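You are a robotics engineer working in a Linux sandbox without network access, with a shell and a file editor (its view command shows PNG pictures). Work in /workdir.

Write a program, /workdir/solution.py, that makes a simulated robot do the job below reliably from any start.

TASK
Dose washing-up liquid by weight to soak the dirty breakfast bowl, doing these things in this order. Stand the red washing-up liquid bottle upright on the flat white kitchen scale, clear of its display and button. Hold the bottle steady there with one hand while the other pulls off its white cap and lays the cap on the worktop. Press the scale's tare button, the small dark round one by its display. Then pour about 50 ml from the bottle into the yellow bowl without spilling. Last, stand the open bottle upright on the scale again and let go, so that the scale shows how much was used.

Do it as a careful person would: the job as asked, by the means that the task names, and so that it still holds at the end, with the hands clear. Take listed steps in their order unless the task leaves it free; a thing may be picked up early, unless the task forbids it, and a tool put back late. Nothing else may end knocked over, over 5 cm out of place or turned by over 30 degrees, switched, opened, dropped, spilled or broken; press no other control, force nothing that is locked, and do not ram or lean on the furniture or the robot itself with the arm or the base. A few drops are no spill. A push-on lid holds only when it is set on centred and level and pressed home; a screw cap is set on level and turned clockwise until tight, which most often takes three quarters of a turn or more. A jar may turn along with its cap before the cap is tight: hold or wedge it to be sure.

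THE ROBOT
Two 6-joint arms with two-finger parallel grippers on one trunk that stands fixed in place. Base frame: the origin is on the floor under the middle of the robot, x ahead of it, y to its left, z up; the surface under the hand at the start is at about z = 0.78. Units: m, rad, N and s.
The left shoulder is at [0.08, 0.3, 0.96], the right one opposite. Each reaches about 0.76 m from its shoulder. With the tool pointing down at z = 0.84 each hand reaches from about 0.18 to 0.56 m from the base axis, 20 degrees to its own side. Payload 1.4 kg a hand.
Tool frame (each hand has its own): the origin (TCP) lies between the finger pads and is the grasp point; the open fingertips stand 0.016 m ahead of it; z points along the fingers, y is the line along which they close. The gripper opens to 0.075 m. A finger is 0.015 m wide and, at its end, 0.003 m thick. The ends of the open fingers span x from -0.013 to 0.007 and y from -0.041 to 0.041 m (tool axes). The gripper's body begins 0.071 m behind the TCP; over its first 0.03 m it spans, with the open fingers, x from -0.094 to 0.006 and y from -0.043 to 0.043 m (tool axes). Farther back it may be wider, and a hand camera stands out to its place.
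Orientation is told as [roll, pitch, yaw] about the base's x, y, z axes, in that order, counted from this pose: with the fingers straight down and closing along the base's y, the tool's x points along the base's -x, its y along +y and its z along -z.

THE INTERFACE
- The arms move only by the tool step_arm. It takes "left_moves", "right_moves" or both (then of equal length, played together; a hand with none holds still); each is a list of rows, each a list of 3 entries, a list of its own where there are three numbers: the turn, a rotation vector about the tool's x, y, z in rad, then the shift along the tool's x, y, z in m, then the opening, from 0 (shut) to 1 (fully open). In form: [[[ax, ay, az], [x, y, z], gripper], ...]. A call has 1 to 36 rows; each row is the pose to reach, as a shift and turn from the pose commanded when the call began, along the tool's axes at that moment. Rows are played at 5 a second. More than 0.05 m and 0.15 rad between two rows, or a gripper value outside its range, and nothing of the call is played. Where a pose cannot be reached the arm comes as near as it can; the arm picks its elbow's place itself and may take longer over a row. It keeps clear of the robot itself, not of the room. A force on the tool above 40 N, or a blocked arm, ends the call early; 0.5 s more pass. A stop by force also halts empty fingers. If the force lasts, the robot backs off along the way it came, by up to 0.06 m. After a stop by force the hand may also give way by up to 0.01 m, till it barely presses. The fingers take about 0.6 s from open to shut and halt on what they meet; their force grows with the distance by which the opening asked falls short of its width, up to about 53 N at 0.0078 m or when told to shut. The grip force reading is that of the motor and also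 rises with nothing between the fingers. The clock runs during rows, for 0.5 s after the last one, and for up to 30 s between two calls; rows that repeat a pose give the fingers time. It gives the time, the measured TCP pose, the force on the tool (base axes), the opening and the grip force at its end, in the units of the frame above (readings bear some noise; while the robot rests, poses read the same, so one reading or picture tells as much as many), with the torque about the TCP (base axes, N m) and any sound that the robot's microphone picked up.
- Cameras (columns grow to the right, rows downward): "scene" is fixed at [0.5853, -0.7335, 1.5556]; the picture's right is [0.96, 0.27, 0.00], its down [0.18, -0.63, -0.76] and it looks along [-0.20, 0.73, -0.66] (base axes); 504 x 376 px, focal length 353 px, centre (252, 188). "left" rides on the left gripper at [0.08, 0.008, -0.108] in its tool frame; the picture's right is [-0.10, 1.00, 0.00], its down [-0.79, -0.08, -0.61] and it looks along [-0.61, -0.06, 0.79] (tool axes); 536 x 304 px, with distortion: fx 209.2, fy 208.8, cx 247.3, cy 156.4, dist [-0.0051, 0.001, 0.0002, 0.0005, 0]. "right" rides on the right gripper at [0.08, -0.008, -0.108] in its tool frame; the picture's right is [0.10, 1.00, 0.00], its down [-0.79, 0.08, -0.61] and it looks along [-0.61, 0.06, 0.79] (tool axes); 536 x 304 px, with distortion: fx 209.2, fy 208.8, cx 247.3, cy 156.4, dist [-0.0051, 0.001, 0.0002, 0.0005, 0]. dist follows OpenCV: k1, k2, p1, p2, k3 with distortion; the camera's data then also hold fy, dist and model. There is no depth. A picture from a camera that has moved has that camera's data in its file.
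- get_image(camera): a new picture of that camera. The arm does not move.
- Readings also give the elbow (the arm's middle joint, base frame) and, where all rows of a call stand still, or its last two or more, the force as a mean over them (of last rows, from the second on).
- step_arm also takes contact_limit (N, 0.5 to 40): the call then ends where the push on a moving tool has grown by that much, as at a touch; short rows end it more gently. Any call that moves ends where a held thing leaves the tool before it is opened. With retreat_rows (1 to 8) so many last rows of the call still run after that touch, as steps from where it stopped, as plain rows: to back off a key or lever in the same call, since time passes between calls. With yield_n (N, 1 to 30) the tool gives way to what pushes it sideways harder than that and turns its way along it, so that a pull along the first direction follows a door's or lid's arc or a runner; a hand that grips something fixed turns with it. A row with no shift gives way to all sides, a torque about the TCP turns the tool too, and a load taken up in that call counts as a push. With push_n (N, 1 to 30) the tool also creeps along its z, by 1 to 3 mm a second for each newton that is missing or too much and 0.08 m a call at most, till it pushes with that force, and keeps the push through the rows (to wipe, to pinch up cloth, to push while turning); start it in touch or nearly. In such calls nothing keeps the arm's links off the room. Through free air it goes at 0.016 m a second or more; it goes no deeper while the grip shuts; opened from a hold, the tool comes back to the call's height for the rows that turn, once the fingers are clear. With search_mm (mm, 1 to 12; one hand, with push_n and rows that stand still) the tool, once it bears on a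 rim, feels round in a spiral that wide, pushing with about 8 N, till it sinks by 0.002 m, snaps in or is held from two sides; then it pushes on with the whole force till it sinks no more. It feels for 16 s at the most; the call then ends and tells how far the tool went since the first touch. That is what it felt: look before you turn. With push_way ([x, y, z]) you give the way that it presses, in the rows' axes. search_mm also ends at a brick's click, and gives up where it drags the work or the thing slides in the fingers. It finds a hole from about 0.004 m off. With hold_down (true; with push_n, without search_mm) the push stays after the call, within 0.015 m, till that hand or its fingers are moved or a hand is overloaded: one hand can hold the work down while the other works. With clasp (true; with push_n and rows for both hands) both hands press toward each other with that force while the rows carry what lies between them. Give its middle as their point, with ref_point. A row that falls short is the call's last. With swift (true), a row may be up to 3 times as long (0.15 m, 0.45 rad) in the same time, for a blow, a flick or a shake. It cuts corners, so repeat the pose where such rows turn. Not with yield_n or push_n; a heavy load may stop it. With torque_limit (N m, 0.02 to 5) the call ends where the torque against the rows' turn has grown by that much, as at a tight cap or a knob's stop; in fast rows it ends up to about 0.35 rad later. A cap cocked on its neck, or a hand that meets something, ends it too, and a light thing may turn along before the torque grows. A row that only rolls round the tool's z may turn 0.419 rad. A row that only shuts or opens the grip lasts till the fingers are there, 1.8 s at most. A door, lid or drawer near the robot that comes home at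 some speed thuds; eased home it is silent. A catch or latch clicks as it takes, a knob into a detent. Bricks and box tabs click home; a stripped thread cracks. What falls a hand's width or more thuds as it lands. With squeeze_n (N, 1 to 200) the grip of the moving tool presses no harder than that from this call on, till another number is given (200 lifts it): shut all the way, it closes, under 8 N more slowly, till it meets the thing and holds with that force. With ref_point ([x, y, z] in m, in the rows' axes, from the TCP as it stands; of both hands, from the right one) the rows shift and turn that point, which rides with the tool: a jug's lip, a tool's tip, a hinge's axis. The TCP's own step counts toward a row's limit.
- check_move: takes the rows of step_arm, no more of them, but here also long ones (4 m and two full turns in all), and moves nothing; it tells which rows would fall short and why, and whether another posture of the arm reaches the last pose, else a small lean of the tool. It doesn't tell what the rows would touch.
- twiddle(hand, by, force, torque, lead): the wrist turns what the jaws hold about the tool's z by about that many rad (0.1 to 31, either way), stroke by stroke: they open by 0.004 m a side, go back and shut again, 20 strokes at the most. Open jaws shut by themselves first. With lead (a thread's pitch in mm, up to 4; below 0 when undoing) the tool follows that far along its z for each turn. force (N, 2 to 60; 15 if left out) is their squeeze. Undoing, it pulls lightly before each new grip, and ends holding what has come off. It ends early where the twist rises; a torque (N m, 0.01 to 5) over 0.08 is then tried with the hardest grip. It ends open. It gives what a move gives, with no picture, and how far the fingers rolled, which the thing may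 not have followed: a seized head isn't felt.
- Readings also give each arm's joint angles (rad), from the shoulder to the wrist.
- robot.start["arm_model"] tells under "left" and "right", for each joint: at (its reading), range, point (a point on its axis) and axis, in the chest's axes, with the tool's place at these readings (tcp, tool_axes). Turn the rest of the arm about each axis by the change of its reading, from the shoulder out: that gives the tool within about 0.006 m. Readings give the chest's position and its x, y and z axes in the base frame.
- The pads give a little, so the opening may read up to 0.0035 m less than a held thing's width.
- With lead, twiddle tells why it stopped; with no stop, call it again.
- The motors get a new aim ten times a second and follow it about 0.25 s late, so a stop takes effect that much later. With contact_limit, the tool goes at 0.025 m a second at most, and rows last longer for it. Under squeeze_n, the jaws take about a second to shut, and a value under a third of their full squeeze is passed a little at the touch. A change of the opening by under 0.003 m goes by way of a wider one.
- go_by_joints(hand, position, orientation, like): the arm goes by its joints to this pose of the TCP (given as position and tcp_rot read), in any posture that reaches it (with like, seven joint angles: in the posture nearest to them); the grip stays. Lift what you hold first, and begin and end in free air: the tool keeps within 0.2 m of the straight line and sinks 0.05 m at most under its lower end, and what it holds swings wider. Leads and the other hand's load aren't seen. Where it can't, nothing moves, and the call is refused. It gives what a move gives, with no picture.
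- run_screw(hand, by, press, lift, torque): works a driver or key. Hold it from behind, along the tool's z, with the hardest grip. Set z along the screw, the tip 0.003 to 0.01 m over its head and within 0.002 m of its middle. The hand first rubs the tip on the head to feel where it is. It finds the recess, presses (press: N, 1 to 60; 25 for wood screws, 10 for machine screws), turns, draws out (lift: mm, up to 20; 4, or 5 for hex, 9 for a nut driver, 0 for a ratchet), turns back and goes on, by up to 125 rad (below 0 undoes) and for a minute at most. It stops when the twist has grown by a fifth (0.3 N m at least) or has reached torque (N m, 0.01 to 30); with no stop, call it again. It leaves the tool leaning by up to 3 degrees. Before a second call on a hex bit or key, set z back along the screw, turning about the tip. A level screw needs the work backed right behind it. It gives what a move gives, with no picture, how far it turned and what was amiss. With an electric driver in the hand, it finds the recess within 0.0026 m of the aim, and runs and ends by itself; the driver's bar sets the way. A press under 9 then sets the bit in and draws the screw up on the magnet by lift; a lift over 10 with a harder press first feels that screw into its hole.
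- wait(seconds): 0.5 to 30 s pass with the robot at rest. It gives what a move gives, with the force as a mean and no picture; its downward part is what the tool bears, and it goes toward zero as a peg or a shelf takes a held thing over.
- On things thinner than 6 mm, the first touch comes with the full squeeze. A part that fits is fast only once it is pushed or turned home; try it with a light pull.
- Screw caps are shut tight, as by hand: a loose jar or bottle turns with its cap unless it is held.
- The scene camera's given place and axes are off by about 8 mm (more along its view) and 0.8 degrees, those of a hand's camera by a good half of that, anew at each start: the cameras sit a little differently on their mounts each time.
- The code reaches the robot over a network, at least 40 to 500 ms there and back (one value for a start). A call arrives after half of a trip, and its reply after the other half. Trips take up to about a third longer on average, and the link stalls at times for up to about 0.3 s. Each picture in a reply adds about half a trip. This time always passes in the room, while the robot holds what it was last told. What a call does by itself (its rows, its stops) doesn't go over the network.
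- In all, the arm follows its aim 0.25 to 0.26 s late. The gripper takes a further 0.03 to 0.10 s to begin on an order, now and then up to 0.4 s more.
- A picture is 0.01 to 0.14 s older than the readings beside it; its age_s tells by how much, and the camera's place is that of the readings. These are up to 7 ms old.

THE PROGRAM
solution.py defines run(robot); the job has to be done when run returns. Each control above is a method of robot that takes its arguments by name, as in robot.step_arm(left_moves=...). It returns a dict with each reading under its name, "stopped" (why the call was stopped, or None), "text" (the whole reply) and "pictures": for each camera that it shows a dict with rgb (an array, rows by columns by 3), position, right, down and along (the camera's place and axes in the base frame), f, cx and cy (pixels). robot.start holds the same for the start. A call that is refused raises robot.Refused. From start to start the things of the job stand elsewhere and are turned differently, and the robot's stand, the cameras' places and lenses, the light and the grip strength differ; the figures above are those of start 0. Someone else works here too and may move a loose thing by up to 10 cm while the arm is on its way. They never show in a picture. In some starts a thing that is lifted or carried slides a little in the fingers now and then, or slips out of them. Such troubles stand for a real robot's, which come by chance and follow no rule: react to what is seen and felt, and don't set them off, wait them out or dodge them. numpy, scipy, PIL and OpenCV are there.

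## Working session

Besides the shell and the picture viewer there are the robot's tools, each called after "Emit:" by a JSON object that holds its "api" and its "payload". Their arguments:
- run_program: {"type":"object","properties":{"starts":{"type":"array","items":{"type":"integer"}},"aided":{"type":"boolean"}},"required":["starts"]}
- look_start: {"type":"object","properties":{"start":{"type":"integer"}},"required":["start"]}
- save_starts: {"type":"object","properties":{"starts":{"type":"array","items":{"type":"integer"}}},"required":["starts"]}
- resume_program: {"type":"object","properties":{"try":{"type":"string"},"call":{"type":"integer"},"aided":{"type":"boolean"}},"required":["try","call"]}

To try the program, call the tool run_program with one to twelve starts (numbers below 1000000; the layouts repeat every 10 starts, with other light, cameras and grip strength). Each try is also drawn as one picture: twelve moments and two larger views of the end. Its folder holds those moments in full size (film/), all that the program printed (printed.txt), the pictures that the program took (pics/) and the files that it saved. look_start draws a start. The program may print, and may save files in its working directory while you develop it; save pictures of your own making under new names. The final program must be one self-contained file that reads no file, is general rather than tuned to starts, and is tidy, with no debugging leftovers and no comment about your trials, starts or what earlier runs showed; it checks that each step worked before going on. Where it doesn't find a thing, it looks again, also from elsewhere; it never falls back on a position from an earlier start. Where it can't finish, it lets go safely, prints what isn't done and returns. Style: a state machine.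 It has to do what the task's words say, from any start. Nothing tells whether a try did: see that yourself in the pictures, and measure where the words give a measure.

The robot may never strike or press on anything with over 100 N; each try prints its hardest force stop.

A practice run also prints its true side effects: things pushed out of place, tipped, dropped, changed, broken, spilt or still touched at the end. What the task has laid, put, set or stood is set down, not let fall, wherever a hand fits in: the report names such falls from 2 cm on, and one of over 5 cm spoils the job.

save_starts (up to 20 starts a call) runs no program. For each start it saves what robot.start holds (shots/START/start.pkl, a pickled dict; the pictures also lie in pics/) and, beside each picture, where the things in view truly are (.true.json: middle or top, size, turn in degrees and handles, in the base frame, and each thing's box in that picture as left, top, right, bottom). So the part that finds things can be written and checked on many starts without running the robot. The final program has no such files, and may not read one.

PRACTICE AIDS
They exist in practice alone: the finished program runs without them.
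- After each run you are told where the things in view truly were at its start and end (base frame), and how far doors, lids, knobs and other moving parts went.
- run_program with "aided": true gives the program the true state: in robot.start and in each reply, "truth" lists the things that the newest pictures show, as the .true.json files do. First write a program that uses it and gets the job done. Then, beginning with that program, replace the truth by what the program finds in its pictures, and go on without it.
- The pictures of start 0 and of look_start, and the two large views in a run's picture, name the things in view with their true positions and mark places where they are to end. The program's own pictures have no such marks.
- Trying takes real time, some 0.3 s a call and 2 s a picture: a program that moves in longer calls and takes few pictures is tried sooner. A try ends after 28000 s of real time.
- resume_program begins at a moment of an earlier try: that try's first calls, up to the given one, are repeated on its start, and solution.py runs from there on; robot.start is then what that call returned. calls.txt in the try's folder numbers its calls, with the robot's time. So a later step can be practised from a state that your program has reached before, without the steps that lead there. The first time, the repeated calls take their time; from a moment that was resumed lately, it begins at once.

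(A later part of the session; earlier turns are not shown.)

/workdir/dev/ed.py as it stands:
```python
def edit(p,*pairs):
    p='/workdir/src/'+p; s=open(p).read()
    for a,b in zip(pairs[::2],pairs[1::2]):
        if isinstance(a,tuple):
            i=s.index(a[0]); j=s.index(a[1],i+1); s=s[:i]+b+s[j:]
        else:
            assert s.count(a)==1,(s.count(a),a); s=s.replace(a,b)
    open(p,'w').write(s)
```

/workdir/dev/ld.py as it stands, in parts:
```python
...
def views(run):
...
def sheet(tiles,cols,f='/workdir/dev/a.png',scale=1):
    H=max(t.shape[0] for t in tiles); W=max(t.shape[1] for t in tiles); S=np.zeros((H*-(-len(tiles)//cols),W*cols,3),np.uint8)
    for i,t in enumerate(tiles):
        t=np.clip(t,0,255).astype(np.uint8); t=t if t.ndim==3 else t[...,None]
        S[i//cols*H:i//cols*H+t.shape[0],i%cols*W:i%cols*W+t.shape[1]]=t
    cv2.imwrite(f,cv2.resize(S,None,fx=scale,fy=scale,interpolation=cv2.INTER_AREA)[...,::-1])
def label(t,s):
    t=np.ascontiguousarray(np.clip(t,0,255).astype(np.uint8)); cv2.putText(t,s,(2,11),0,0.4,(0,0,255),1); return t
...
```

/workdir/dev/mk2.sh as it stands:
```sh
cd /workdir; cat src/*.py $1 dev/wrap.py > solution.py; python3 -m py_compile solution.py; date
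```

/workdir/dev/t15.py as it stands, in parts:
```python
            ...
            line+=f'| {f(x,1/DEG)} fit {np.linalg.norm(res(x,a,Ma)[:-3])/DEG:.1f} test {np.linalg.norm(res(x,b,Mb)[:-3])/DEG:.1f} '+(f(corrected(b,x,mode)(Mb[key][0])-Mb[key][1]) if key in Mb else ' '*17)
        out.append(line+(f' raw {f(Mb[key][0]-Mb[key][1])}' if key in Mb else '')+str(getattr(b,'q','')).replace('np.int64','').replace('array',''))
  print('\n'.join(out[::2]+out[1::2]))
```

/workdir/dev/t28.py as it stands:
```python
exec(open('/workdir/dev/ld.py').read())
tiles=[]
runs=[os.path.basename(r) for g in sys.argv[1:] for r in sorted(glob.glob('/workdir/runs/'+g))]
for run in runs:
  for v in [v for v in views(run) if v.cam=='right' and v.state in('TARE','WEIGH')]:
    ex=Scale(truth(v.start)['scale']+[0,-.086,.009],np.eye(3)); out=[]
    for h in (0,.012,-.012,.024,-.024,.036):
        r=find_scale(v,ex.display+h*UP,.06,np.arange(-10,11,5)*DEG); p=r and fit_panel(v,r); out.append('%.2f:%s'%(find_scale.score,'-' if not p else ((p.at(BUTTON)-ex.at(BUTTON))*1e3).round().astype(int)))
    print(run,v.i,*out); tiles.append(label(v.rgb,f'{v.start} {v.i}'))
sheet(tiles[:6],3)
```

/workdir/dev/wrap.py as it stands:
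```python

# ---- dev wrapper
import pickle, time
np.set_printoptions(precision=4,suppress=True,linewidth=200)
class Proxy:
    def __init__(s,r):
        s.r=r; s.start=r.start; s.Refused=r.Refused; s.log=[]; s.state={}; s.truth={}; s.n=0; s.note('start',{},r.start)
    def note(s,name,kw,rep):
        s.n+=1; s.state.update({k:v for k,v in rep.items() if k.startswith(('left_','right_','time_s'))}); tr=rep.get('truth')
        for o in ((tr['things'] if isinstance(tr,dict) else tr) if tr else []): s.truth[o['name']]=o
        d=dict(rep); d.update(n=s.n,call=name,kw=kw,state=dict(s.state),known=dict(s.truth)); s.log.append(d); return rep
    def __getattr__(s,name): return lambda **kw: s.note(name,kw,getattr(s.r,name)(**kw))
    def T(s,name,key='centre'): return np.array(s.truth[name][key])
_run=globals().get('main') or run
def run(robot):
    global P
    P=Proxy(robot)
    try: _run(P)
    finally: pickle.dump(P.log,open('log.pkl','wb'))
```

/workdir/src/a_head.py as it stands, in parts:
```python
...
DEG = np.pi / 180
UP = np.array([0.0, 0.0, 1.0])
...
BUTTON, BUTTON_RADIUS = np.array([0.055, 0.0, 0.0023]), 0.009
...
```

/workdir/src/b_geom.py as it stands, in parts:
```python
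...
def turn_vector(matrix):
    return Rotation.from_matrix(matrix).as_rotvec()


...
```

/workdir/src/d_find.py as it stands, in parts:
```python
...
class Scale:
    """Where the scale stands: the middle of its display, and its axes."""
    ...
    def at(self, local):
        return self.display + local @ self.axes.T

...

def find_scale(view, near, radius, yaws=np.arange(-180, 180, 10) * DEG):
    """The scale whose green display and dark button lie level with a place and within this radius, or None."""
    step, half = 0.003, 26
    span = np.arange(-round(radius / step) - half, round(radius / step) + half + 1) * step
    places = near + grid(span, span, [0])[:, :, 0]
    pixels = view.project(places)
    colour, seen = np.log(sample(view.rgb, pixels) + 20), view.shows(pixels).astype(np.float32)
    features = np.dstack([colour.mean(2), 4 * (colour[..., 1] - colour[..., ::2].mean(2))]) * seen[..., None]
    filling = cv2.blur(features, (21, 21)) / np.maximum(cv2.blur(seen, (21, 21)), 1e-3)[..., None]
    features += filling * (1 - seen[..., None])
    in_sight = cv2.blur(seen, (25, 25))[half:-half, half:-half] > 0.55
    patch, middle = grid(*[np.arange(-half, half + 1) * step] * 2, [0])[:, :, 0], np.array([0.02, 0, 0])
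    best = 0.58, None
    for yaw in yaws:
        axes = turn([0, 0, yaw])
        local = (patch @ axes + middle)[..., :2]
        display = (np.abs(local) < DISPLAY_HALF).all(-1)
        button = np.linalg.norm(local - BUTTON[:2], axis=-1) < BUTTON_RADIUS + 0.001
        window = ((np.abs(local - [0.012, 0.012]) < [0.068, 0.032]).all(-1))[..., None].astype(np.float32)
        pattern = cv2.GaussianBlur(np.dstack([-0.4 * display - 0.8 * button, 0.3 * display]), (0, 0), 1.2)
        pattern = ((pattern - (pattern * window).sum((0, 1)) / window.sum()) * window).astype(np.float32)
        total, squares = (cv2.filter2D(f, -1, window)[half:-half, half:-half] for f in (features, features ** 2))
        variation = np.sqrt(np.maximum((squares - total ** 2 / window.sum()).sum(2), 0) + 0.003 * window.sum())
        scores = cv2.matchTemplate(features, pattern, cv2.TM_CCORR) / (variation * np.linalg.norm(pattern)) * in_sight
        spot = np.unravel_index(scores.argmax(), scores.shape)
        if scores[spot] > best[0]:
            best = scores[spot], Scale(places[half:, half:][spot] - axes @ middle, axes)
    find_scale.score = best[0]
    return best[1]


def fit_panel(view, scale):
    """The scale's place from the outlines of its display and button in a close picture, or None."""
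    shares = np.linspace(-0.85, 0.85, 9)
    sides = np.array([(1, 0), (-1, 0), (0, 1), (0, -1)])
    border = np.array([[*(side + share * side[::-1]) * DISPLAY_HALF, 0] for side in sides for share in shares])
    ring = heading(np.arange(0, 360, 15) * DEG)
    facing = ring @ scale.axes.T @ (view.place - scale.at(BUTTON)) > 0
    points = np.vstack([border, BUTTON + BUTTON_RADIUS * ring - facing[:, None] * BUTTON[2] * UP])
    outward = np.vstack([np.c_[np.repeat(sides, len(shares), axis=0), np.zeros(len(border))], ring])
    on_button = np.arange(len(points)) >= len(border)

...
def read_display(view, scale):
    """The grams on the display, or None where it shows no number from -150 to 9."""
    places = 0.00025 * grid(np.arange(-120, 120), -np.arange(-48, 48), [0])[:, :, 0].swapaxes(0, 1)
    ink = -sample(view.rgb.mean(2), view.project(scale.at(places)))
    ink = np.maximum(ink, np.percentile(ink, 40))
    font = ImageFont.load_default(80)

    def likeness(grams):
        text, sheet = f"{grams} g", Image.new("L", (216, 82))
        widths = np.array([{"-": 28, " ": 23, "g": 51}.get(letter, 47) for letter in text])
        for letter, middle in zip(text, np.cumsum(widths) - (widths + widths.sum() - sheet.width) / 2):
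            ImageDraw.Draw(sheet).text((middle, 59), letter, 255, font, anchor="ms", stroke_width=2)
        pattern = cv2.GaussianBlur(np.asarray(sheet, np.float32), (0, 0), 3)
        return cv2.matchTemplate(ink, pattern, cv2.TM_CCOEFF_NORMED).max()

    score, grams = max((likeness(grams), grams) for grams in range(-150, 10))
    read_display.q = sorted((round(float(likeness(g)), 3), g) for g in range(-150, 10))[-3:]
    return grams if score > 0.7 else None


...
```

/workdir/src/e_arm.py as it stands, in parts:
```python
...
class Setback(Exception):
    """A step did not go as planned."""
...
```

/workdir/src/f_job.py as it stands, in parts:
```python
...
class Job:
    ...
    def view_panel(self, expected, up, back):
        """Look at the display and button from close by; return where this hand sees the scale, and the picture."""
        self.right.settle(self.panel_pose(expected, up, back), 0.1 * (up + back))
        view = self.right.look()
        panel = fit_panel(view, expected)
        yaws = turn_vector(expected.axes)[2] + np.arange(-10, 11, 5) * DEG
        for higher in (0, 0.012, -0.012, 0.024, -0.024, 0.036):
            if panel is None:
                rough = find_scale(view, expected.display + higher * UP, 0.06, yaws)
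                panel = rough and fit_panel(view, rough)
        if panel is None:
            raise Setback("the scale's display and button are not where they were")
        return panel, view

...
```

View /workdir/dev/a.png

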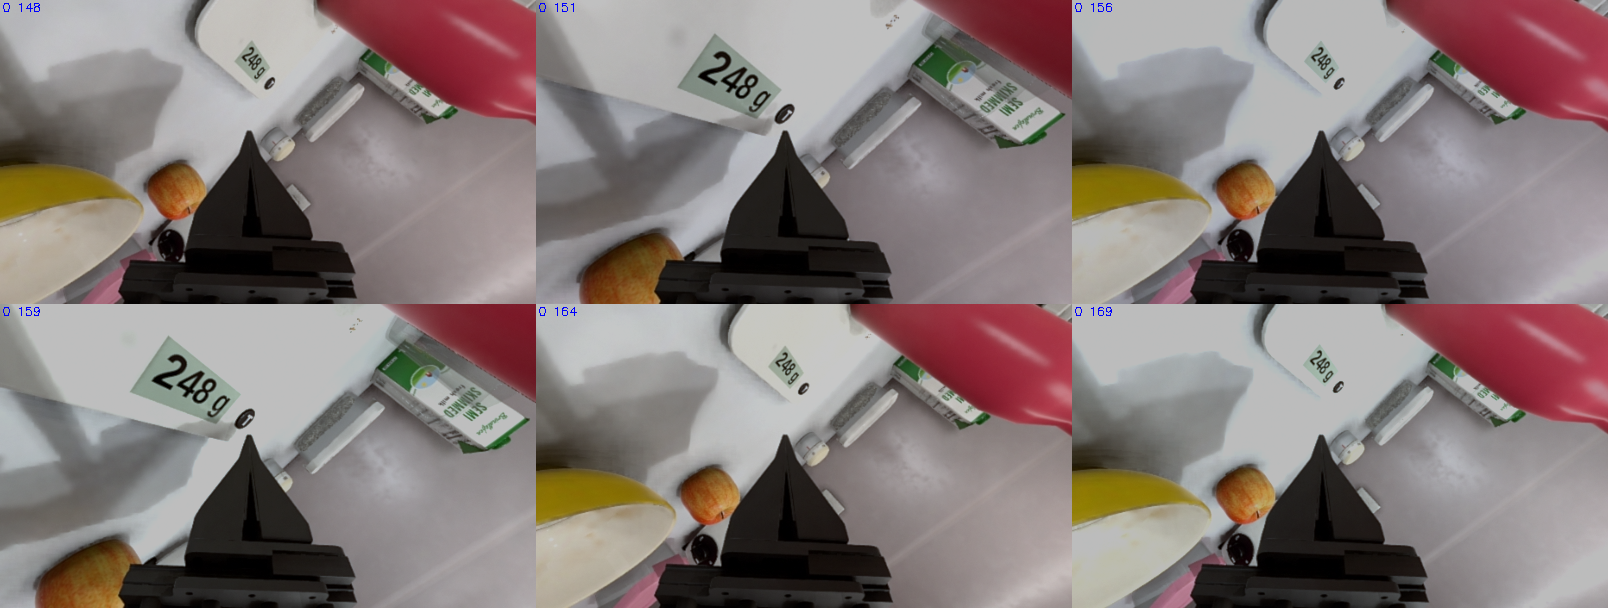

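```bash
cd /workdir && python3 - <<'E'
exec(open('/workdir/dev/ed.py').read())
edit('d_find.py',
('def find_scale(','    step, half = 0.003'),'''def find_scale(view, near, radius, yaws=np.arange(-180, 180, 10) * DEG, levels=(0,)):
    """The scale that has its display within this radius of a place, and by one of these levels above it, or None."""
    matches = [match for level in levels for match in match_panel(view, near + level * UP, radius, yaws)]
    find_scale.score = max(match[0] for match in matches)
    return max([(0.58, None), *matches], key=lambda match: match[0])[1]


def match_panel(view, near, radius, yaws):
    """For each yaw, the score and the scale where a level plane looks most like a green display and a dark button."""
''',
"    best = 0.58, None\n","",
("        if scores[spot] > best[0]:","\n\ndef fit_panel"),'''        yield scores[spot], Scale(places[half:, half:][spot] - axes @ middle, axes)
''',
'''    """The grams on the display, or None where it shows no number from -150 to 9."""''','''    """The grams on the display, or None where it cannot be read."""''',
"for grams in range(-150, 10))\n    read_display.q = sorted((round(float(likeness(g)), 3), g) for g in range(-150, 10))[-3:]","for grams in range(-150, 400))\n    read_display.q = sorted((round(float(likeness(g)), 3), g) for g in range(grams - 40, grams + 40))[-3:]")
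edit('f_job.py',
("        panel = fit_panel(view, expected)\n",'''        if panel is None:
            raise Setback("the scale's'''),'''        yaws = turn_vector(expected.axes)[2] + np.arange(-10, 11, 5) * DEG
        rough = find_scale(view, expected.display, 0.06, yaws, np.arange(-0.032, 0.033, 0.008))
        panel = (rough and fit_panel(view, rough)) or fit_panel(view, expected)
''')
E
python3 - <<'E'
s=open('/workdir/dev/t28.py').read()
i=s.index("    for h in"); j=s.index("    print(run")
s=s[:i]+'''    t=time.time(); r=find_scale(v,ex.display,.06,np.arange(-10,11,5)*DEG,np.arange(-0.032, 0.033, 0.008)); p=r and fit_panel(v,r)
    out=['%.2f'%find_scale.score,r and round(r.display[2]-.798,3),p and ((p.at(BUTTON)-ex.at(BUTTON))*1e3).round().astype(int),p and (turn_vector(p.axes)/DEG).round(),fit_panel.q,p and read_display(v,p),p and read_display.q,round(time.time()-t,1)]
'''+s[j:]
open('/workdir/dev/t28.py','w').write(s)
E
python3 dev/t28.py '011*' | sed 's/np.int64//g'; python3 dev/fake.py 0 0 | tail -6
```

```text
011_start0 148 0.79 0.024 [ 4  4 23] [-0. -5.  1.] ((24), (36)) 248 [(0.855, 245), (0.871, 246), (0.881, 248)] 0.9
011_start0 151 0.68 0.016 [-2  8 14] [-1. -4.  1.] ((24), (35)) 248 [(0.82, 243), (0.828, 246), (0.845, 248)] 0.9
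011_start0 156 0.77 0.024 [ 5  4 21] [-1. -4.  1.] ((24), (36)) 248 [(0.878, 243), (0.888, 246), (0.905, 248)] 0.9
011_start0 159 0.67 0.016 [-2  8 14] [-1. -4.  1.] ((23), (35)) 248 [(0.817, 243), (0.827, 246), (0.843, 248)] 0.9
011_start0 164 0.79 0.032 [ 2  4 22] [-1. -4.  1.] ((24), (36)) 248 [(0.854, 245), (0.869, 246), (0.885, 248)] 0.9
011_start0 169 0.77 0.024 [ 8  4 19] [-1. -5.  1.] ((24), (36)) 248 [(0.884, 243), (0.899, 246), (0.912, 248)] 0.9
011_start0 171 0.67 0.016 [-2  8 13] [-1. -4.  1.] ((22), (36)) 248 [(0.823, 243), (0.831, 246), (0.849, 248)] 0.9
011_start0 176 0.77 0.032 [ 5  4 21] [-1. -5.  1.] ((24), (36)) 248 [(0.872, 243), (0.881, 246), (0.897, 248)] 0.9
011_start0 181 0.77 0.024 [ 7  4 20] [-1. -5.  1.] ((23), (36)) 248 [(0.881, 243), (0.891, 246), (0.911, 248)] 0.9
011_start0 183 0.69 0.016 [-1  7 13] [-1. -4.  1.] ((24), (36)) 248 [(0.826, 243), (0.833, 246), (0.85, 248)] 0.9
011_start5 214 0.87 -0.024 [ 11  -4 -17] [ 1.  1. -2.] ((24), (36)) 248 [(0.827, 245), (0.847, 246), (0.852, 248)] 0.9
011_start5 217 0.81 -0.016 [  6   5 -10] [ 0.  2. -2.] ((24), (36)) 248 [(0.847, 243), (0.856, 246), (0.871, 248)] 0.9
011_start5 227 0.80 -0.016 [ 4  2 -9] [ 0.  2. -2.] ((24), (36)) 0 [(0.896, 9), (0.908, 6), (0.926, 0)] 0.9
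011_start5 229 0.84 -0.016 [  6   0 -11] [ 0.  2. -2.] ((24), (36)) 0 [(0.912, 9), (0.92, 6), (0.932, 0)] 0.9
-- 8 [0.444 0.301] [ 0.436 -0.174]
   l-30/14 l-68/14 r72/19 r37/14 Done: the scale shows that 52 g were used.
   223 113 44 3 margin=0.055@prepare arms=0.017@uncap bowl=0.035@dose apple=0.059@tare bottle=0.034@fetch bottle-bowl=0.027@dose
-- 9 [0.558 0.229] [ 0.488 -0.33 ]
   l-18/14 l-74/14 r63/22 r38/14 Done: the scale shows that 51 g were used.
   224 113 44 3 margin=0.051@prepare arms=0.015@uncap bowl=0.035@dose apple=0.067@tare bottle=0.034@fetch bottle-bowl=0.028@dose
```

```bash
cd /workdir && sh dev/mk2.sh dev/trace.py
```

```text
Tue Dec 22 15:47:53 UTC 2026
```

Emit:
{"api": "run_program", "payload": {"starts": [0,1,2,3,5,6], "aided": true}}

```text
start 0: the program ran to its end; ended at 290 s after 177 calls; force stops 0; side effects: none; picture: runs/012_start0/film.png
truly, at the start (base frame, m): washing-up liquid bottle middle [0.498, 0.271, 0.885], turned -137.0 degrees; kitchen scale pan top [0.64, -0.022, 0.798], turned 0.0 degrees; kitchen scale tare button middle [0.695, -0.126, 0.799], slid to -0.0 (shut 0.0, open 0.002); breakfast bowl middle [0.514, -0.326, 0.814], turned -119.0 degrees; washing-up liquid cap middle [0.498, 0.271, 0.985], turned -137.0 degrees; apple middle [0.68, -0.32, 0.813], turned -90.0 degrees; kitchen scale middle [0.64, -0.04, 0.789], turned 0.0 degrees; top pan unit pan drawer middle [0.679, -0.47, 0.668], slid to 0.0 (shut 0.0, open 0.595); lid middle [0.695, -0.56, 0.839], turned -90.0 degrees; food box middle [0.695, -0.56, 0.81], turned -90.0 degrees; tea bag middle [0.72, 0.295, 0.791]; saucer middle [0.72, 0.295, 0.79], turned -90.0 degrees; plastic cup middle [0.69, 0.48, 0.83], turned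 -90.0 degrees; rice cooker heat dial middle [0.783, -0.5, 0.832], turned to 210.0 degrees (shut 210.0, open 0.0); teaspoon middle [0.7, 0.405, 0.787], turned 6.0 degrees
truly, at the end (base frame, m): washing-up liquid bottle middle [0.646, -0.02, 0.903], turned -149.0 degrees; kitchen scale pan top [0.64, -0.022, 0.798], turned 0.0 degrees; kitchen scale tare button middle [0.695, -0.126, 0.799], slid to -0.0 (shut 0.0, open 0.002); breakfast bowl middle [0.514, -0.326, 0.814], turned -119.0 degrees; washing-up liquid cap middle [0.465, -0.048, 0.789], turned 163.0 degrees
truly, parts that move: kitchen scale tare button slides from 0 (shut) to 2 (open) mm: -0 at the start, -0 to 1.1 on the way, -0 at the end; top pan unit pan drawer slides from 0 (shut) to 595 (open) mm: 0 at the start, 0 to 0 on the way, 0 at the end; rice cooker heat dial turns from 210 (shut) to 0 (open) degrees: 210 at the start, 210 to 210 on the way, 210 at the end; syrup pump slides from 0 (shut) to 14 (open) mm: -0 at the start, -0 to -0 on the way, -0 at the end; top cutlery unit drawer slides from 0 (shut) to 595 (open) mm: 0 at the start, 0 to 0 on the way, 0 at the end; dial turns from 0 (shut) to 355 (open) degrees: 0 at the start, 0 to 0 on the way, 0 at the end
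Done: the scale shows that 64 g were used.

start 1: the program ran to its end; ended at 566 s after 356 calls; force stops 0; side effects: apple was pushed out of place; picture: runs/012_start1/film.png
truly, at the start (base frame, m): washing-up liquid bottle middle [0.398, 0.266, 0.885], turned 131.0 degrees; kitchen scale pan top [0.54, -0.022, 0.798], turned 0.0 degrees; breakfast bowl middle [0.335, -0.252, 0.814], turned -2.0 degrees; washing-up liquid cap middle [0.398, 0.266, 0.985], turned 131.0 degrees; tea bag middle [0.62, 0.295, 0.791]; saucer middle [0.62, 0.295, 0.79], turned -90.0 degrees; teaspoon middle [0.6, 0.405, 0.787], turned 6.0 degrees; apple middle [0.58, -0.32, 0.813], turned -90.0 degrees; plastic cup middle [0.59, 0.48, 0.83], turned -90.0 degrees; chocolate syrup bottle middle [0.715, 0.47, 0.86], turned 0.0 degrees; kitchen scale middle [0.54, -0.04, 0.789], turned 0.0 degrees; teapot middle [0.805, 0.31, 0.839], turned -65.0 degrees; teapot lid middle [0.807, 0.307, 0.909], turned -65.0 degrees; lid middle [0.595, -0.56, 0.839], turned -90.0 degrees; food box middle [0.595, -0.56, 0.81], turned -90.0 degrees; measuring jug middle [0.78, 0.1, 0.852], turned -60.0 degrees
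truly, at the end (base frame, m): washing-up liquid bottle middle [0.616, -0.008, 0.903], turned -120.0 degrees; kitchen scale pan top [0.54, -0.024, 0.798], turned 0.0 degrees; kitchen scale tare button middle [0.596, -0.128, 0.799], slid to -0.0 (shut 0.0, open 0.002); breakfast bowl middle [0.335, -0.252, 0.814], turned -2.0 degrees; washing-up liquid cap middle [0.616, -0.008, 1.003], turned -120.0 degrees; apple middle [0.573, -0.29, 0.813], turned -127.0 degrees
truly, parts that move: rice cooker heat dial turns from 210 (shut) to 0 (open) degrees: 210 at the start, 210 to 210 on the way, 210 at the end; dial turns from 0 (shut) to 355 (open) degrees: 0 at the start, 0 to 0 on the way, 0 at the end; kitchen scale tare button slides from 0 (shut) to 2 (open) mm: -0 at the start, -0 to -0 on the way, -0 at the end; syrup pump slides from 0 (shut) to 14 (open) mm: -0 at the start, -0 to -0 on the way, -0 at the end
Setback in place: the right hand felt nothing under it
Setback in place: the right hand felt nothing under it
Setback in place: the right hand felt nothing under it
Setback in place: the right hand felt nothing under it
Setback in place: the right hand felt nothing under it
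Setback in place: no posture serves to set the bottle down
Setback in place: no posture serves to set the bottle down
Setback in place: no posture serves to set the bottle down
Setback in place: no posture serves to set the bottle down
Not done: stand the bottle on the scale; pull off the cap; lay the cap on the worktop; tare the scale; pour 50 ml; weigh the open bottle, with the hands clear.

start 2: the program ran to its end; ended at 247 s after 173 calls; force stops 0; side effects: none; picture: runs/012_start2/film.png
truly, at the start (base frame, m): washing-up liquid bottle middle [0.436, 0.319, 0.885], turned 62.0 degrees; kitchen scale pan top [0.59, 0.028, 0.798], turned 0.0 degrees; kitchen scale tare button middle [0.645, -0.076, 0.799], slid to -0.0 (shut 0.0, open 0.002); breakfast bowl middle [0.487, -0.276, 0.814], turned 77.0 degrees; apple middle [0.63, -0.27, 0.813], turned -90.0 degrees; washing-up liquid cap middle [0.436, 0.319, 0.985], turned 62.0 degrees; lid middle [0.645, -0.51, 0.839], turned -90.0 degrees; food box middle [0.645, -0.51, 0.81], turned -90.0 degrees; plastic cup middle [0.64, 0.53, 0.83], turned -90.0 degrees; kitchen scale middle [0.59, 0.01, 0.789], turned 0.0 degrees; mug middle [0.65, 0.69, 0.827], turned -100.0 degrees; top cutlery unit drawer middle [0.629, 0.583, 0.668], slid to 0.0 (shut 0.0, open 0.595); teaspoon middle [0.65, 0.455, 0.787], turned 6.0 degrees; yellow bear plate middle [0.359, 0.999, 0.987], turned 0.0 degrees
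truly, at the end (base frame, m): washing-up liquid bottle middle [0.596, 0.031, 0.903], turned 56.0 degrees; kitchen scale pan top [0.59, 0.028, 0.798], turned 0.0 degrees; kitchen scale tare button middle [0.645, -0.076, 0.799], slid to -0.0 (shut 0.0, open 0.002); breakfast bowl middle [0.487, -0.276, 0.814], turned 77.0 degrees; washing-up liquid cap middle [0.435, -0.029, 0.789], turned 24.0 degrees
truly, parts that move: kitchen scale tare button slides from 0 (shut) to 2 (open) mm: -0 at the start, -0 to 1.1 on the way, -0 at the end; top cutlery unit drawer slides from 0 (shut) to 595 (open) mm: 0 at the start, 0 to 0 on the way, 0 at the end; top pan unit pan drawer slides from 0 (shut) to 595 (open) mm: 0 at the start, 0 to 0 on the way, 0 at the end; syrup pump slides from 0 (shut) to 14 (open) mm: -0 at the start, -0 to -0 on the way, -0 at the end; dial turns from 0 (shut) to 355 (open) degrees: 0 at the start, 0 to 0 on the way, 0 at the end; rice cooker heat dial turns from 210 (shut) to 0 (open) degrees: 210 at the start, 210 to 210 on the way, 210 at the end
Done: the scale shows that 59 g were used.

start 3: the program ran to its end; ended at 391 s after 228 calls; force stops 0; side effects: none; picture: runs/012_start3/film.png
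truly, at the start (base frame, m): washing-up liquid bottle middle [0.45, 0.284, 0.885], turned -15.0 degrees; kitchen scale pan top [0.54, 0.028, 0.798], turned 0.0 degrees; kitchen scale tare button middle [0.595, -0.076, 0.799], slid to -0.0 (shut 0.0, open 0.002); breakfast bowl middle [0.424, -0.259, 0.814], turned -176.0 degrees; washing-up liquid cap middle [0.45, 0.284, 0.985], turned -15.0 degrees; apple middle [0.58, -0.27, 0.813], turned -90.0 degrees; lid middle [0.595, -0.51, 0.839], turned -90.0 degrees; food box middle [0.595, -0.51, 0.81], turned -90.0 degrees; rice cooker heat dial middle [0.683, -0.45, 0.832], turned to 210.0 degrees (shut 210.0, open 0.0); tea bag middle [0.62, 0.345, 0.791]; saucer middle [0.62, 0.345, 0.79], turned -90.0 degrees; kitchen scale middle [0.54, 0.01, 0.789], turned 0.0 degrees; teaspoon middle [0.6, 0.455, 0.787], turned 6.0 degrees; plastic cup middle [0.59, 0.53, 0.83], turned -90.0 degrees; rice cooker middle [0.813, -0.45, 0.875], turned -90.0 degrees
truly, at the end (base frame, m): washing-up liquid bottle middle [0.548, 0.033, 0.903], turned -16.0 degrees; kitchen scale pan top [0.54, 0.028, 0.798], turned 0.0 degrees; kitchen scale tare button middle [0.595, -0.076, 0.799], slid to -0.0 (shut 0.0, open 0.002); breakfast bowl middle [0.424, -0.259, 0.814], turned -176.0 degrees; washing-up liquid cap middle [0.385, -0.001, 0.789], turned -47.0 degrees; apple middle [0.58, -0.27, 0.813], turned -90.0 degrees
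truly, parts that move: kitchen scale tare button slides from 0 (shut) to 2 (open) mm: -0 at the start, -0 to 0.9 on the way, -0 at the end; rice cooker heat dial turns from 210 (shut) to 0 (open) degrees: 210 at the start, 210 to 210 on the way, 210 at the end; syrup pump slides from 0 (shut) to 14 (open) mm: -0 at the start, -0 to -0 on the way, -0 at the end; dial turns from 0 (shut) to 355 (open) degrees: 0 at the start, 0 to 0 on the way, 0 at the end
Setback in uncap: the right hand missed its grip
Done: the scale shows that 82 g were used.

start 5: the program ran to its end; ended at 315 s after 215 calls; force stops 0; side effects: none; picture: runs/012_start5/film.png
truly, at the start (base frame, m): washing-up liquid bottle middle [0.485, 0.211, 0.885], turned -136.0 degrees; kitchen scale pan top [0.64, -0.022, 0.798], turned 0.0 degrees; kitchen scale tare button middle [0.695, -0.126, 0.799], slid to -0.0 (shut 0.0, open 0.002); breakfast bowl middle [0.54, -0.287, 0.814], turned -84.0 degrees; washing-up liquid cap middle [0.485, 0.211, 0.985], turned -136.0 degrees; apple middle [0.68, -0.32, 0.813], turned -90.0 degrees; kitchen scale middle [0.64, -0.04, 0.789], turned 0.0 degrees; top pan unit pan drawer middle [0.679, -0.47, 0.668], slid to 0.0 (shut 0.0, open 0.595); lid middle [0.695, -0.56, 0.839], turned -90.0 degrees; food box middle [0.695, -0.56, 0.81], turned -90.0 degrees; tea bag middle [0.72, 0.295, 0.791]; saucer middle [0.72, 0.295, 0.79], turned -90.0 degrees; plastic cup middle [0.69, 0.48, 0.83], turned -90.0 degrees; teaspoon middle [0.7, 0.405, 0.787], turned 6.0 degrees; rice cooker heat dial middle [0.783, -0.5, 0.832], turned to 210.0 degrees (shut 210.0, open 0.0)
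truly, at the end (base frame, m): washing-up liquid bottle middle [0.628, -0.048, 0.903], turned -64.0 degrees; kitchen scale tare button middle [0.695, -0.126, 0.799], slid to -0.0 (shut 0.0, open 0.002); breakfast bowl middle [0.54, -0.287, 0.814], turned -84.0 degrees; washing-up liquid cap middle [0.492, -0.039, 0.789], turned 178.0 degrees
truly, parts that move: kitchen scale tare button slides from 0 (shut) to 2 (open) mm: -0 at the start, -0 to 1.1 on the way, -0 at the end; top pan unit pan drawer slides from 0 (shut) to 595 (open) mm: 0 at the start, 0 to 0 on the way, 0 at the end; rice cooker heat dial turns from 210 (shut) to 0 (open) degrees: 210 at the start, 210 to 210 on the way, 210 at the end; top cutlery unit drawer slides from 0 (shut) to 595 (open) mm: 0 at the start, 0 to 0 on the way, 0 at the end; syrup pump slides from 0 (shut) to 14 (open) mm: -0 at the start, -0 to -0 on the way, -0 at the end; dial turns from 0 (shut) to 355 (open) degrees: 0 at the start, 0 to 0 on the way, 0 at the end
Done: the scale shows that 70 g were used.

start 6: the program ran to its end; ended at 684 s after 441 calls; force stops 0; side effects: none; picture: runs/012_start6/film.png
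truly, at the start (base frame, m): washing-up liquid bottle middle [0.471, 0.287, 0.885], turned 136.0 degrees; kitchen scale pan top [0.54, 0.028, 0.798], turned 0.0 degrees; kitchen scale tare button middle [0.595, -0.076, 0.799], slid to -0.0 (shut 0.0, open 0.002); breakfast bowl middle [0.448, -0.214, 0.814], turned -6.0 degrees; washing-up liquid cap middle [0.471, 0.287, 0.985], turned 136.0 degrees; apple middle [0.58, -0.27, 0.813], turned -90.0 degrees; lid middle [0.595, -0.51, 0.839], turned -90.0 degrees; food box middle [0.595, -0.51, 0.81], turned -90.0 degrees; rice cooker heat dial middle [0.683, -0.45, 0.832], turned to 210.0 degrees (shut 210.0, open 0.0); tea bag middle [0.62, 0.345, 0.791]; saucer middle [0.62, 0.345, 0.79], turned -90.0 degrees; kitchen scale middle [0.54, 0.01, 0.789], turned 0.0 degrees; plastic cup middle [0.59, 0.53, 0.83], turned -90.0 degrees; rice cooker middle [0.813, -0.45, 0.875], turned -90.0 degrees
truly, at the end (base frame, m): washing-up liquid bottle middle [0.574, 0.02, 0.903], turned 137.0 degrees; kitchen scale pan top [0.54, 0.028, 0.798], turned 0.0 degrees; kitchen scale tare button middle [0.595, -0.076, 0.799], slid to -0.0 (shut 0.0, open 0.002); breakfast bowl middle [0.448, -0.214, 0.814], turned -6.0 degrees; washing-up liquid cap middle [0.574, 0.02, 1.003], turned 137.0 degrees; apple middle [0.58, -0.27, 0.813], turned -90.0 degrees
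truly, parts that move: kitchen scale tare button slides from 0 (shut) to 2 (open) mm: -0 at the start, -0 to -0 on the way, -0 at the end; rice cooker heat dial turns from 210 (shut) to 0 (open) degrees: 210 at the start, 210 to 210 on the way, 210 at the end; syrup pump slides from 0 (shut) to 14 (open) mm: -0 at the start, -0 to -0 on the way, -0 at the end; dial turns from 0 (shut) to 355 (open) degrees: 0 at the start, 0 to 0 on the way, 0 at the end
Setback in place: the left hand felt nothing under it
Setback in place: the left hand felt nothing under it
Setback in place: the left hand felt nothing under it
Setback in place: the left hand felt nothing under it
Setback in place: the left hand felt nothing under it
Setback in place: the left hand felt nothing under it
Setback in place: the left hand felt nothing under it
Setback in place: the left hand felt nothing under it
Setback in place: the left hand felt nothing under it
Not done: stand the bottle on the scale; pull off the cap; lay the cap on the worktop; tare the scale; pour 50 ml; weigh the open bottle, with the hands clear.
```

```bash
cd /workdir; cat > dev/tr.sh <<'E'
# usage: tr.sh run from to
awk -v a=$2 -v b=$3 '{n=substr($1,2)+0} n>=a&&n<=b' /workdir/runs/$1/trace.txt | sed 's/ t=[0-9]* */ /; s/ gap / g/; s/ stops so far.*//; s/ (0\.[0-9]s)//; s/\([ z-]\)0\./\1./g' | cut -c1-170
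E
sh dev/tr.sh 012_start6 7 42; echo; sh dev/tr.sh 012_start1 7 60
```

```text
#7 find_scale .586 -.054 .800 rot 0 0 0 q .8530 (1.1s)
#7 find_bowl .436 -.172 .865 
#7 find_bottle .469 .291 .866 lean .9 -2.0 q .8361 .9816
#7 bottle .464 .301 .780 bowl .440 -.190 .848 pan .531 .050 .798 yaw 0 true bowl .448 -.214 .814 scale .540 .010 .789
#7 == FETCH | B .471 .287 .885 0d z.78
#8 l 9r .342 .373 1.029 cmd 0 -2 1 g75.0 | B .471 .287 .885 0d z.78 
#9 find_bottle .474 .282 .901 lean -.3 .7 q .9029 .8900
#10 l 4r .388 .331 .961 cmd -0 -1 -5 g75.0 | B .471 .287 .885 0d z.78 
#11 find_bottle .465 .283 .898 lean -.3 .9 q .8857 .8905
#12 l 5r .410 .316 .899 cmd -1 -1 -3 g75.0 | B .471 .287 .885 0d z.78 
#13 find_bottle .462 .286 .895 lean -.9 1.3 q .2571 .3937
#14 l 2r .427 .303 .894 cmd 3 -1 1 g75.0 | B .471 .287 .885 0d z.78 
#15 l 1r .430 .303 .895 cmd 4 1 4 g75.0 | B .471 .287 .885 0d z.78 
#16 l 1r .431 .303 .899 cmd 4 1 3 g75.0 | B .471 .287 .885 0d z.78 
#17 find_bottle .462 .288 .893 lean -1.1 1.5 q .7016 .8912
#18 l 4r .462 .289 .899 cmd 5 0 1 g75.0 | B .471 .287 .885 0d z.78 
#19 l 1r .463 .289 .896 cmd 4 -0 1 g75.0 | B .471 .287 .885 0d z.78 
#20 l 1r .465 .288 .897 cmd 2 0 -0 g64.6 | B .471 .287 .885 0d z.78 
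#21 l 5r .463 .288 .946 cmd 9 0 23 g64.6 | B .468 .286 .932 1d z.826 
#21 == PLACE | B .468 .286 .932 1d z.826
#22 find_scale .585 -.067 .800 rot 0 0 0 q .8565
#23 l 14r .529 .037 .959 cmd 8 -3 21 g64.6 | B .535 .036 .944 1d z.838 
#24 l 2r .531 .035 .943 cmd 7 -1 18 g64.6 | B .537 .035 .928 1d z.822 
#25 l 2r .531 .036 .936 cmd 6 -2 18 g64.6 | B .537 .035 .922 1d z.815 
#26 l 2r .532 .037 .929 cmd 6 -3 18 g64.6 | B .537 .035 .915 1d z.808 
#27 l 2r .531 .037 .923 cmd 7 -3 17 g64.6 | B .536 .036 .908 1d z.802 
#28 l 2r .532 .037 .918 cmd 5 -3 15 g64.6 | B .538 .035 .904 1d z.798 
#29 l 2r .534 .036 .918 cmd 4 -3 8 g64.6 | B .540 .034 .904 2d z.798 
#30 l 1r .534 .037 .918 cmd 0 -0 0 g64.6 | B .540 .034 .904 2d z.798 
#31 l 1r .534 .036 .918 cmd 0 0 0 g75.1 | B .543 .035 .903 0d z.798 
#32 l 8r .473 .094 .928 cmd -1 1 5 g75.1 | B .543 .035 .903 0d z.798 
#33 l 14r .242 .216 1.076 cmd -0 -1 4 g75.1 | B .543 .035 .903 0d z.798 
#33 == SURVEY | B .543 .035 .903 0d z.798
#34 find_scale .248 .247 .800 rot 0 0 -90 q .6224 (1.0s)
#34 find_bowl .438 -.189 .861 
#34 find_bottle .545 .020 .879 lean 1.3 -1.7 q .8247 .9999
#34 bottle .543 .025 .780 bowl .442 -.203 .848 pan .352 .302 .798 yaw -90 true bowl .448 -.214 .814 scale .540 .010 .789
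#34 == FETCH | B .543 .035 .903 0d z.798
#35 l 8r .433 .114 1.033 cmd 2 0 -3 g75.1 | B .543 .035 .903 0d z.798 
#36 find_bottle .536 .024 .918 lean 2.5 1.5 q .9020 .8827
#37 l 3r .456 .084 .978 cmd -2 0 -5 g75.1 | B .543 .035 .903 0d z.798 
#38 find_bottle .534 .027 .917 lean 1.8 1.7 q .9057 .8876
#39 l 5r .479 .070 .914 cmd 4 -1 2 g75.1 | B .543 .035 .903 0d z.798 
#40 l 1r .484 .067 .921 cmd 3 0 1 g75.1 | B .543 .035 .903 0d z.798 
#41 find_bottle .534 .034 .916 lean -.7 3.6 q .8984 .8993
#42 l 2r .509 .058 .923 cmd 1 0 -3 g75.1 | B .543 .035 .903 0d z.798 

#7 find_scale .580 -.144 .800 rot 0 0 0 q .7314 (1.1s)
#7 find_bowl .317 -.230 .879 
#7 find_bottle .386 .259 .891 lean -.6 1.5 q .7377 .9151
#7 bottle .386 .256 .780 bowl .315 -.269 .848 pan .525 -.040 .798 yaw 0 true bowl .335 -.252 .814 scale .540 -.040 .789
#7 == FETCH | B .398 .266 .885 0d z.78
#8 l 11r .283 .354 1.030 cmd -0 -3 -0 g74.9 | B .398 .266 .885 0d z.78 
#9 find_bottle .399 .264 .880 lean .2 -.7 q .8800 .8920
#10 l 4r .327 .340 .933 cmd 4 -1 2 g74.9 | B .398 .266 .885 0d z.78 
#11 find_bottle .399 .263 .881 lean -.3 -.8 q .9115 .8866
#12 l 5r .361 .310 .888 cmd -1 -0 -2 g74.9 | B .398 .266 .885 0d z.78 
#13 l 1r .351 .307 .880 cmd 3 4 2 g74.9 | B .398 .266 .885 0d z.78 
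#14 l 1r .358 .314 .885 cmd 0 1 2 g74.9 | B .398 .266 .885 0d z.78 
#15 find_bottle .401 .267 .880 lean -1.1 -.3 q .8939 .9199
#16 l 2r .377 .297 .887 cmd 0 -2 -1 g74.9 | B .398 .266 .885 0d z.78 
#17 l 1r .376 .293 .882 cmd 1 -1 -0 g74.9 | B .398 .266 .885 0d z.78 
#18 find_bottle .402 .265 .884 lean 1.2 -2.9 q .7769 .8517
#19 l 1r .377 .291 .882 cmd 2 -1 5 g74.9 | B .398 .266 .885 0d z.78 
#20 l 1r .377 .291 .887 cmd 3 -0 5 g74.9 | B .398 .266 .885 0d z.78 
#21 find_bottle .403 .264 .886 lean 1.2 -2.8 q .7500 .8449
#22 l 4r .401 .265 .893 cmd 4 -1 1 g74.9 | B .398 .266 .885 0d z.78 
#23 l 1r .406 .266 .892 cmd 1 -2 -2 g74.9 | B .398 .266 .885 0d z.78 
#24 l 1r .406 .265 .891 cmd -2 -3 -3 g74.9 | B .398 .266 .885 0d z.78 
#25 l 1r .404 .264 .889 cmd -0 -2 -2 g63.7 | B .398 .266 .885 0d z.78 
#26 l 5r .401 .263 .940 cmd 8 1 16 g63.7 | B .394 .265 .935 1d z.829 
#26 == PLACE | B .394 .265 .935 1d z.829
#27 find_scale .599 -.137 .800 rot 0 0 0 q .7143
#28 l 17r .544 -.028 .951 cmd 6 -8 23 g63.7 | B .539 -.025 .944 0d z.838 
#29 l 2r .544 -.034 .934 cmd 7 -7 21 g63.7 | B .539 -.029 .926 1d z.82 
#30 l 2r .545 -.035 .930 cmd 6 -6 18 g63.7 | B .540 -.030 .922 1d z.817 
#31 l 2r .545 -.035 .923 cmd 6 -6 18 g63.7 | B .540 -.030 .916 1d z.81 
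#32 l 2r .545 -.035 .916 cmd 5 -6 18 g63.7 | B .540 -.031 .909 1d z.803 
#33 l 2r .545 -.036 .911 cmd 6 -5 16 g63.7 | B .541 -.031 .903 0d z.798 
#34 l 2r .546 -.038 .911 cmd 4 -3 9 g63.7 | B .542 -.033 .903 1d z.798 
#35 l 2r .548 -.039 .911 cmd 3 -2 2 g63.7 | B .544 -.034 .904 2d z.798 
#36 l 1r .548 -.039 .911 cmd -0 -0 -0 g63.7 | B .544 -.034 .904 2d z.798 
#37 l 1r .548 -.039 .911 cmd -0 -0 -0 g75.1 | B .547 -.036 .903 0d z.798 
#38 l 8r .491 .023 .919 cmd 1 2 7 g75.1 | B .545 -.035 .903 0d z.798 
#39 l 15r .240 .216 1.077 cmd 1 -1 3 g75.1 | B .545 -.035 .903 0d z.798 
#39 == SURVEY | B .545 -.035 .903 0d z.798
#40 find_scale .611 -.413 .800 rot 0 0 -90 q .6233 (1.1s)
#40 find_bowl .336 -.220 .881 
#40 find_bottle .550 -.044 .903 lean .4 -.8 q .8312 1
#40 bottle .554 -.059 .780 bowl .333 -.261 .848 pan .715 -.358 .798 yaw -90 true bowl .335 -.252 .814 scale .540 -.040 .789
#40 == FETCH | B .545 -.035 .903 0d z.798
#41 r 8r .422 -.109 1.035 cmd 0 -0 -5 g74.9 | B .545 -.035 .903 0d z.798 
#42 find_bottle .550 -.039 .900 lean .9 1.4 q .7917 .8859
#43 r 4r .456 -.075 .959 cmd -2 -2 -4 g74.9 | B .545 -.035 .903 0d z.798 
#44 find_bottle .549 -.037 .901 lean 2.5 1.3 q .7570 .8917
#45 r 5r .482 -.063 .897 cmd 5 1 2 g74.9 | B .545 -.035 .903 0d z.798 
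#46 r 1r .492 -.058 .909 cmd 2 -2 -3 g74.9 | B .545 -.035 .903 0d z.798 
#47 r 1r .492 -.060 .907 cmd -1 -2 -6 g74.9 | B .545 -.035 .903 0d z.798 
#48 find_bottle .550 -.038 .901 lean 1.6 .7 q .7016 .7993
#49 r 2r .513 -.052 .901 cmd 2 -1 -4 g74.9 | B .545 -.035 .903 0d z.798 
#50 r 1r .517 -.051 .904 cmd 2 -1 -4 g74.9 | B .545 -.035 .903 0d z.798 
#51 find_bottle .549 -.037 .902 lean 1.7 .7 q .7623 .6687
#52 r 4r .549 -.037 .905 cmd 1 -1 -4 g74.9 | B .545 -.035 .903 0d z.798 
#53 r 1r .550 -.037 .905 cmd 1 -1 -4 g64.5 | B .546 -.037 .903 0d z.798 
#54 r 6r .547 -.038 .950 cmd 9 5 37 g64.5 | B .543 -.038 .946 1d z.84 
#54 == PLACE | B .543 -.038 .946 1d z.84
#55 find_scale None q .5581
#56 r 17r .708 -.335 .968 cmd 10 -1 25 g64.5 | B .703 -.336 .966 1d z.861 
#57 r 2r .710 -.335 .945 cmd 11 -1 28 g64.5 | B .705 -.337 .943 1d z.837 
#58 r 2r .711 -.334 .943 cmd 10 -2 23 g64.5 | B .706 -.337 .941 1d z.836 
#59 r 2r .712 -.335 .938 cmd 9 -2 21 g64.5 | B .708 -.337 .936 1d z.83 
#60 r 2r .714 -.335 .933 cmd 7 -1 19 g64.5 | B .709 -.338 .932 0d z.826 
```

```bash
cd /workdir && cat > dev/sv.py <<'E'
# sv.py cols scale run:i ... -> dev/a.png
exec(open('/workdir/dev/ld.py').read())
C={}; tiles=[]
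for spec in sys.argv[3:]:
    run,ii=spec.split(':'); C.setdefault(run,None); C[run]=C[run] or {v.i:v for v in views(run)}
    for i in ii.split(','): v=C[run][int(i)]; tiles.append(label(v.rgb*(1-.3*v.hidden[...,None]),f'{run} {i} {v.state}'))
sheet(tiles,int(sys.argv[1]),scale=float(sys.argv[2]))
E
python3 dev/sv.py 2 1.6 012_start6:34 012_start1:40; grep -h -A1 "== SURVEY" runs/012_start[0235]/trace.txt | grep find_scale
```

```text
#7 t=9   find_scale 0.688 -0.123 0.800 rot 0 0 0 q 0.6800 (1.1s)
#33 t=49   find_scale 0.691 -0.126 0.800 rot 0 0 0 q 0.7175 (1.1s)
#167 t=270   find_scale 0.691 -0.117 0.800 rot 0 0 0 q 0.7385 (1.2s)
#7 t=9   find_scale 0.640 -0.084 0.800 rot 0 0 0 q 0.8069 (1.1s)
#32 t=42   find_scale 0.646 -0.075 0.800 rot 0 0 0 q 0.8166 (1.0s)
#164 t=232   find_scale 0.640 -0.075 0.800 rot 0 0 0 q 0.8121 (1.1s)
#7 t=9   find_scale 0.586 -0.057 0.800 rot 0 0 0 q 0.7569 (1.1s)
#33 t=50   find_scale 0.592 -0.078 0.800 rot 0 0 0 q 0.8044 (1.1s)
#72 t=110   find_scale 0.592 -0.081 0.800 rot 0 0 0 q 0.8115 (1.1s)
#219 t=373   find_scale 0.595 -0.072 0.800 rot 0 0 0 q 0.7602 (1.0s)
#7 t=8   find_scale 0.691 -0.114 0.800 rot 0 0 0 q 0.6764 (1.1s)
#30 t=40   find_scale 0.700 -0.126 0.800 rot 0 0 0 q 0.7506 (1.0s)
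#169 t=248   find_scale 0.706 -0.120 0.800 rot 0 0 0 q 0.6451 (1.2s)
#206 t=297   find_scale 0.685 -0.147 0.800 rot 0 0 0 q 0.6990 (1.1s)
```

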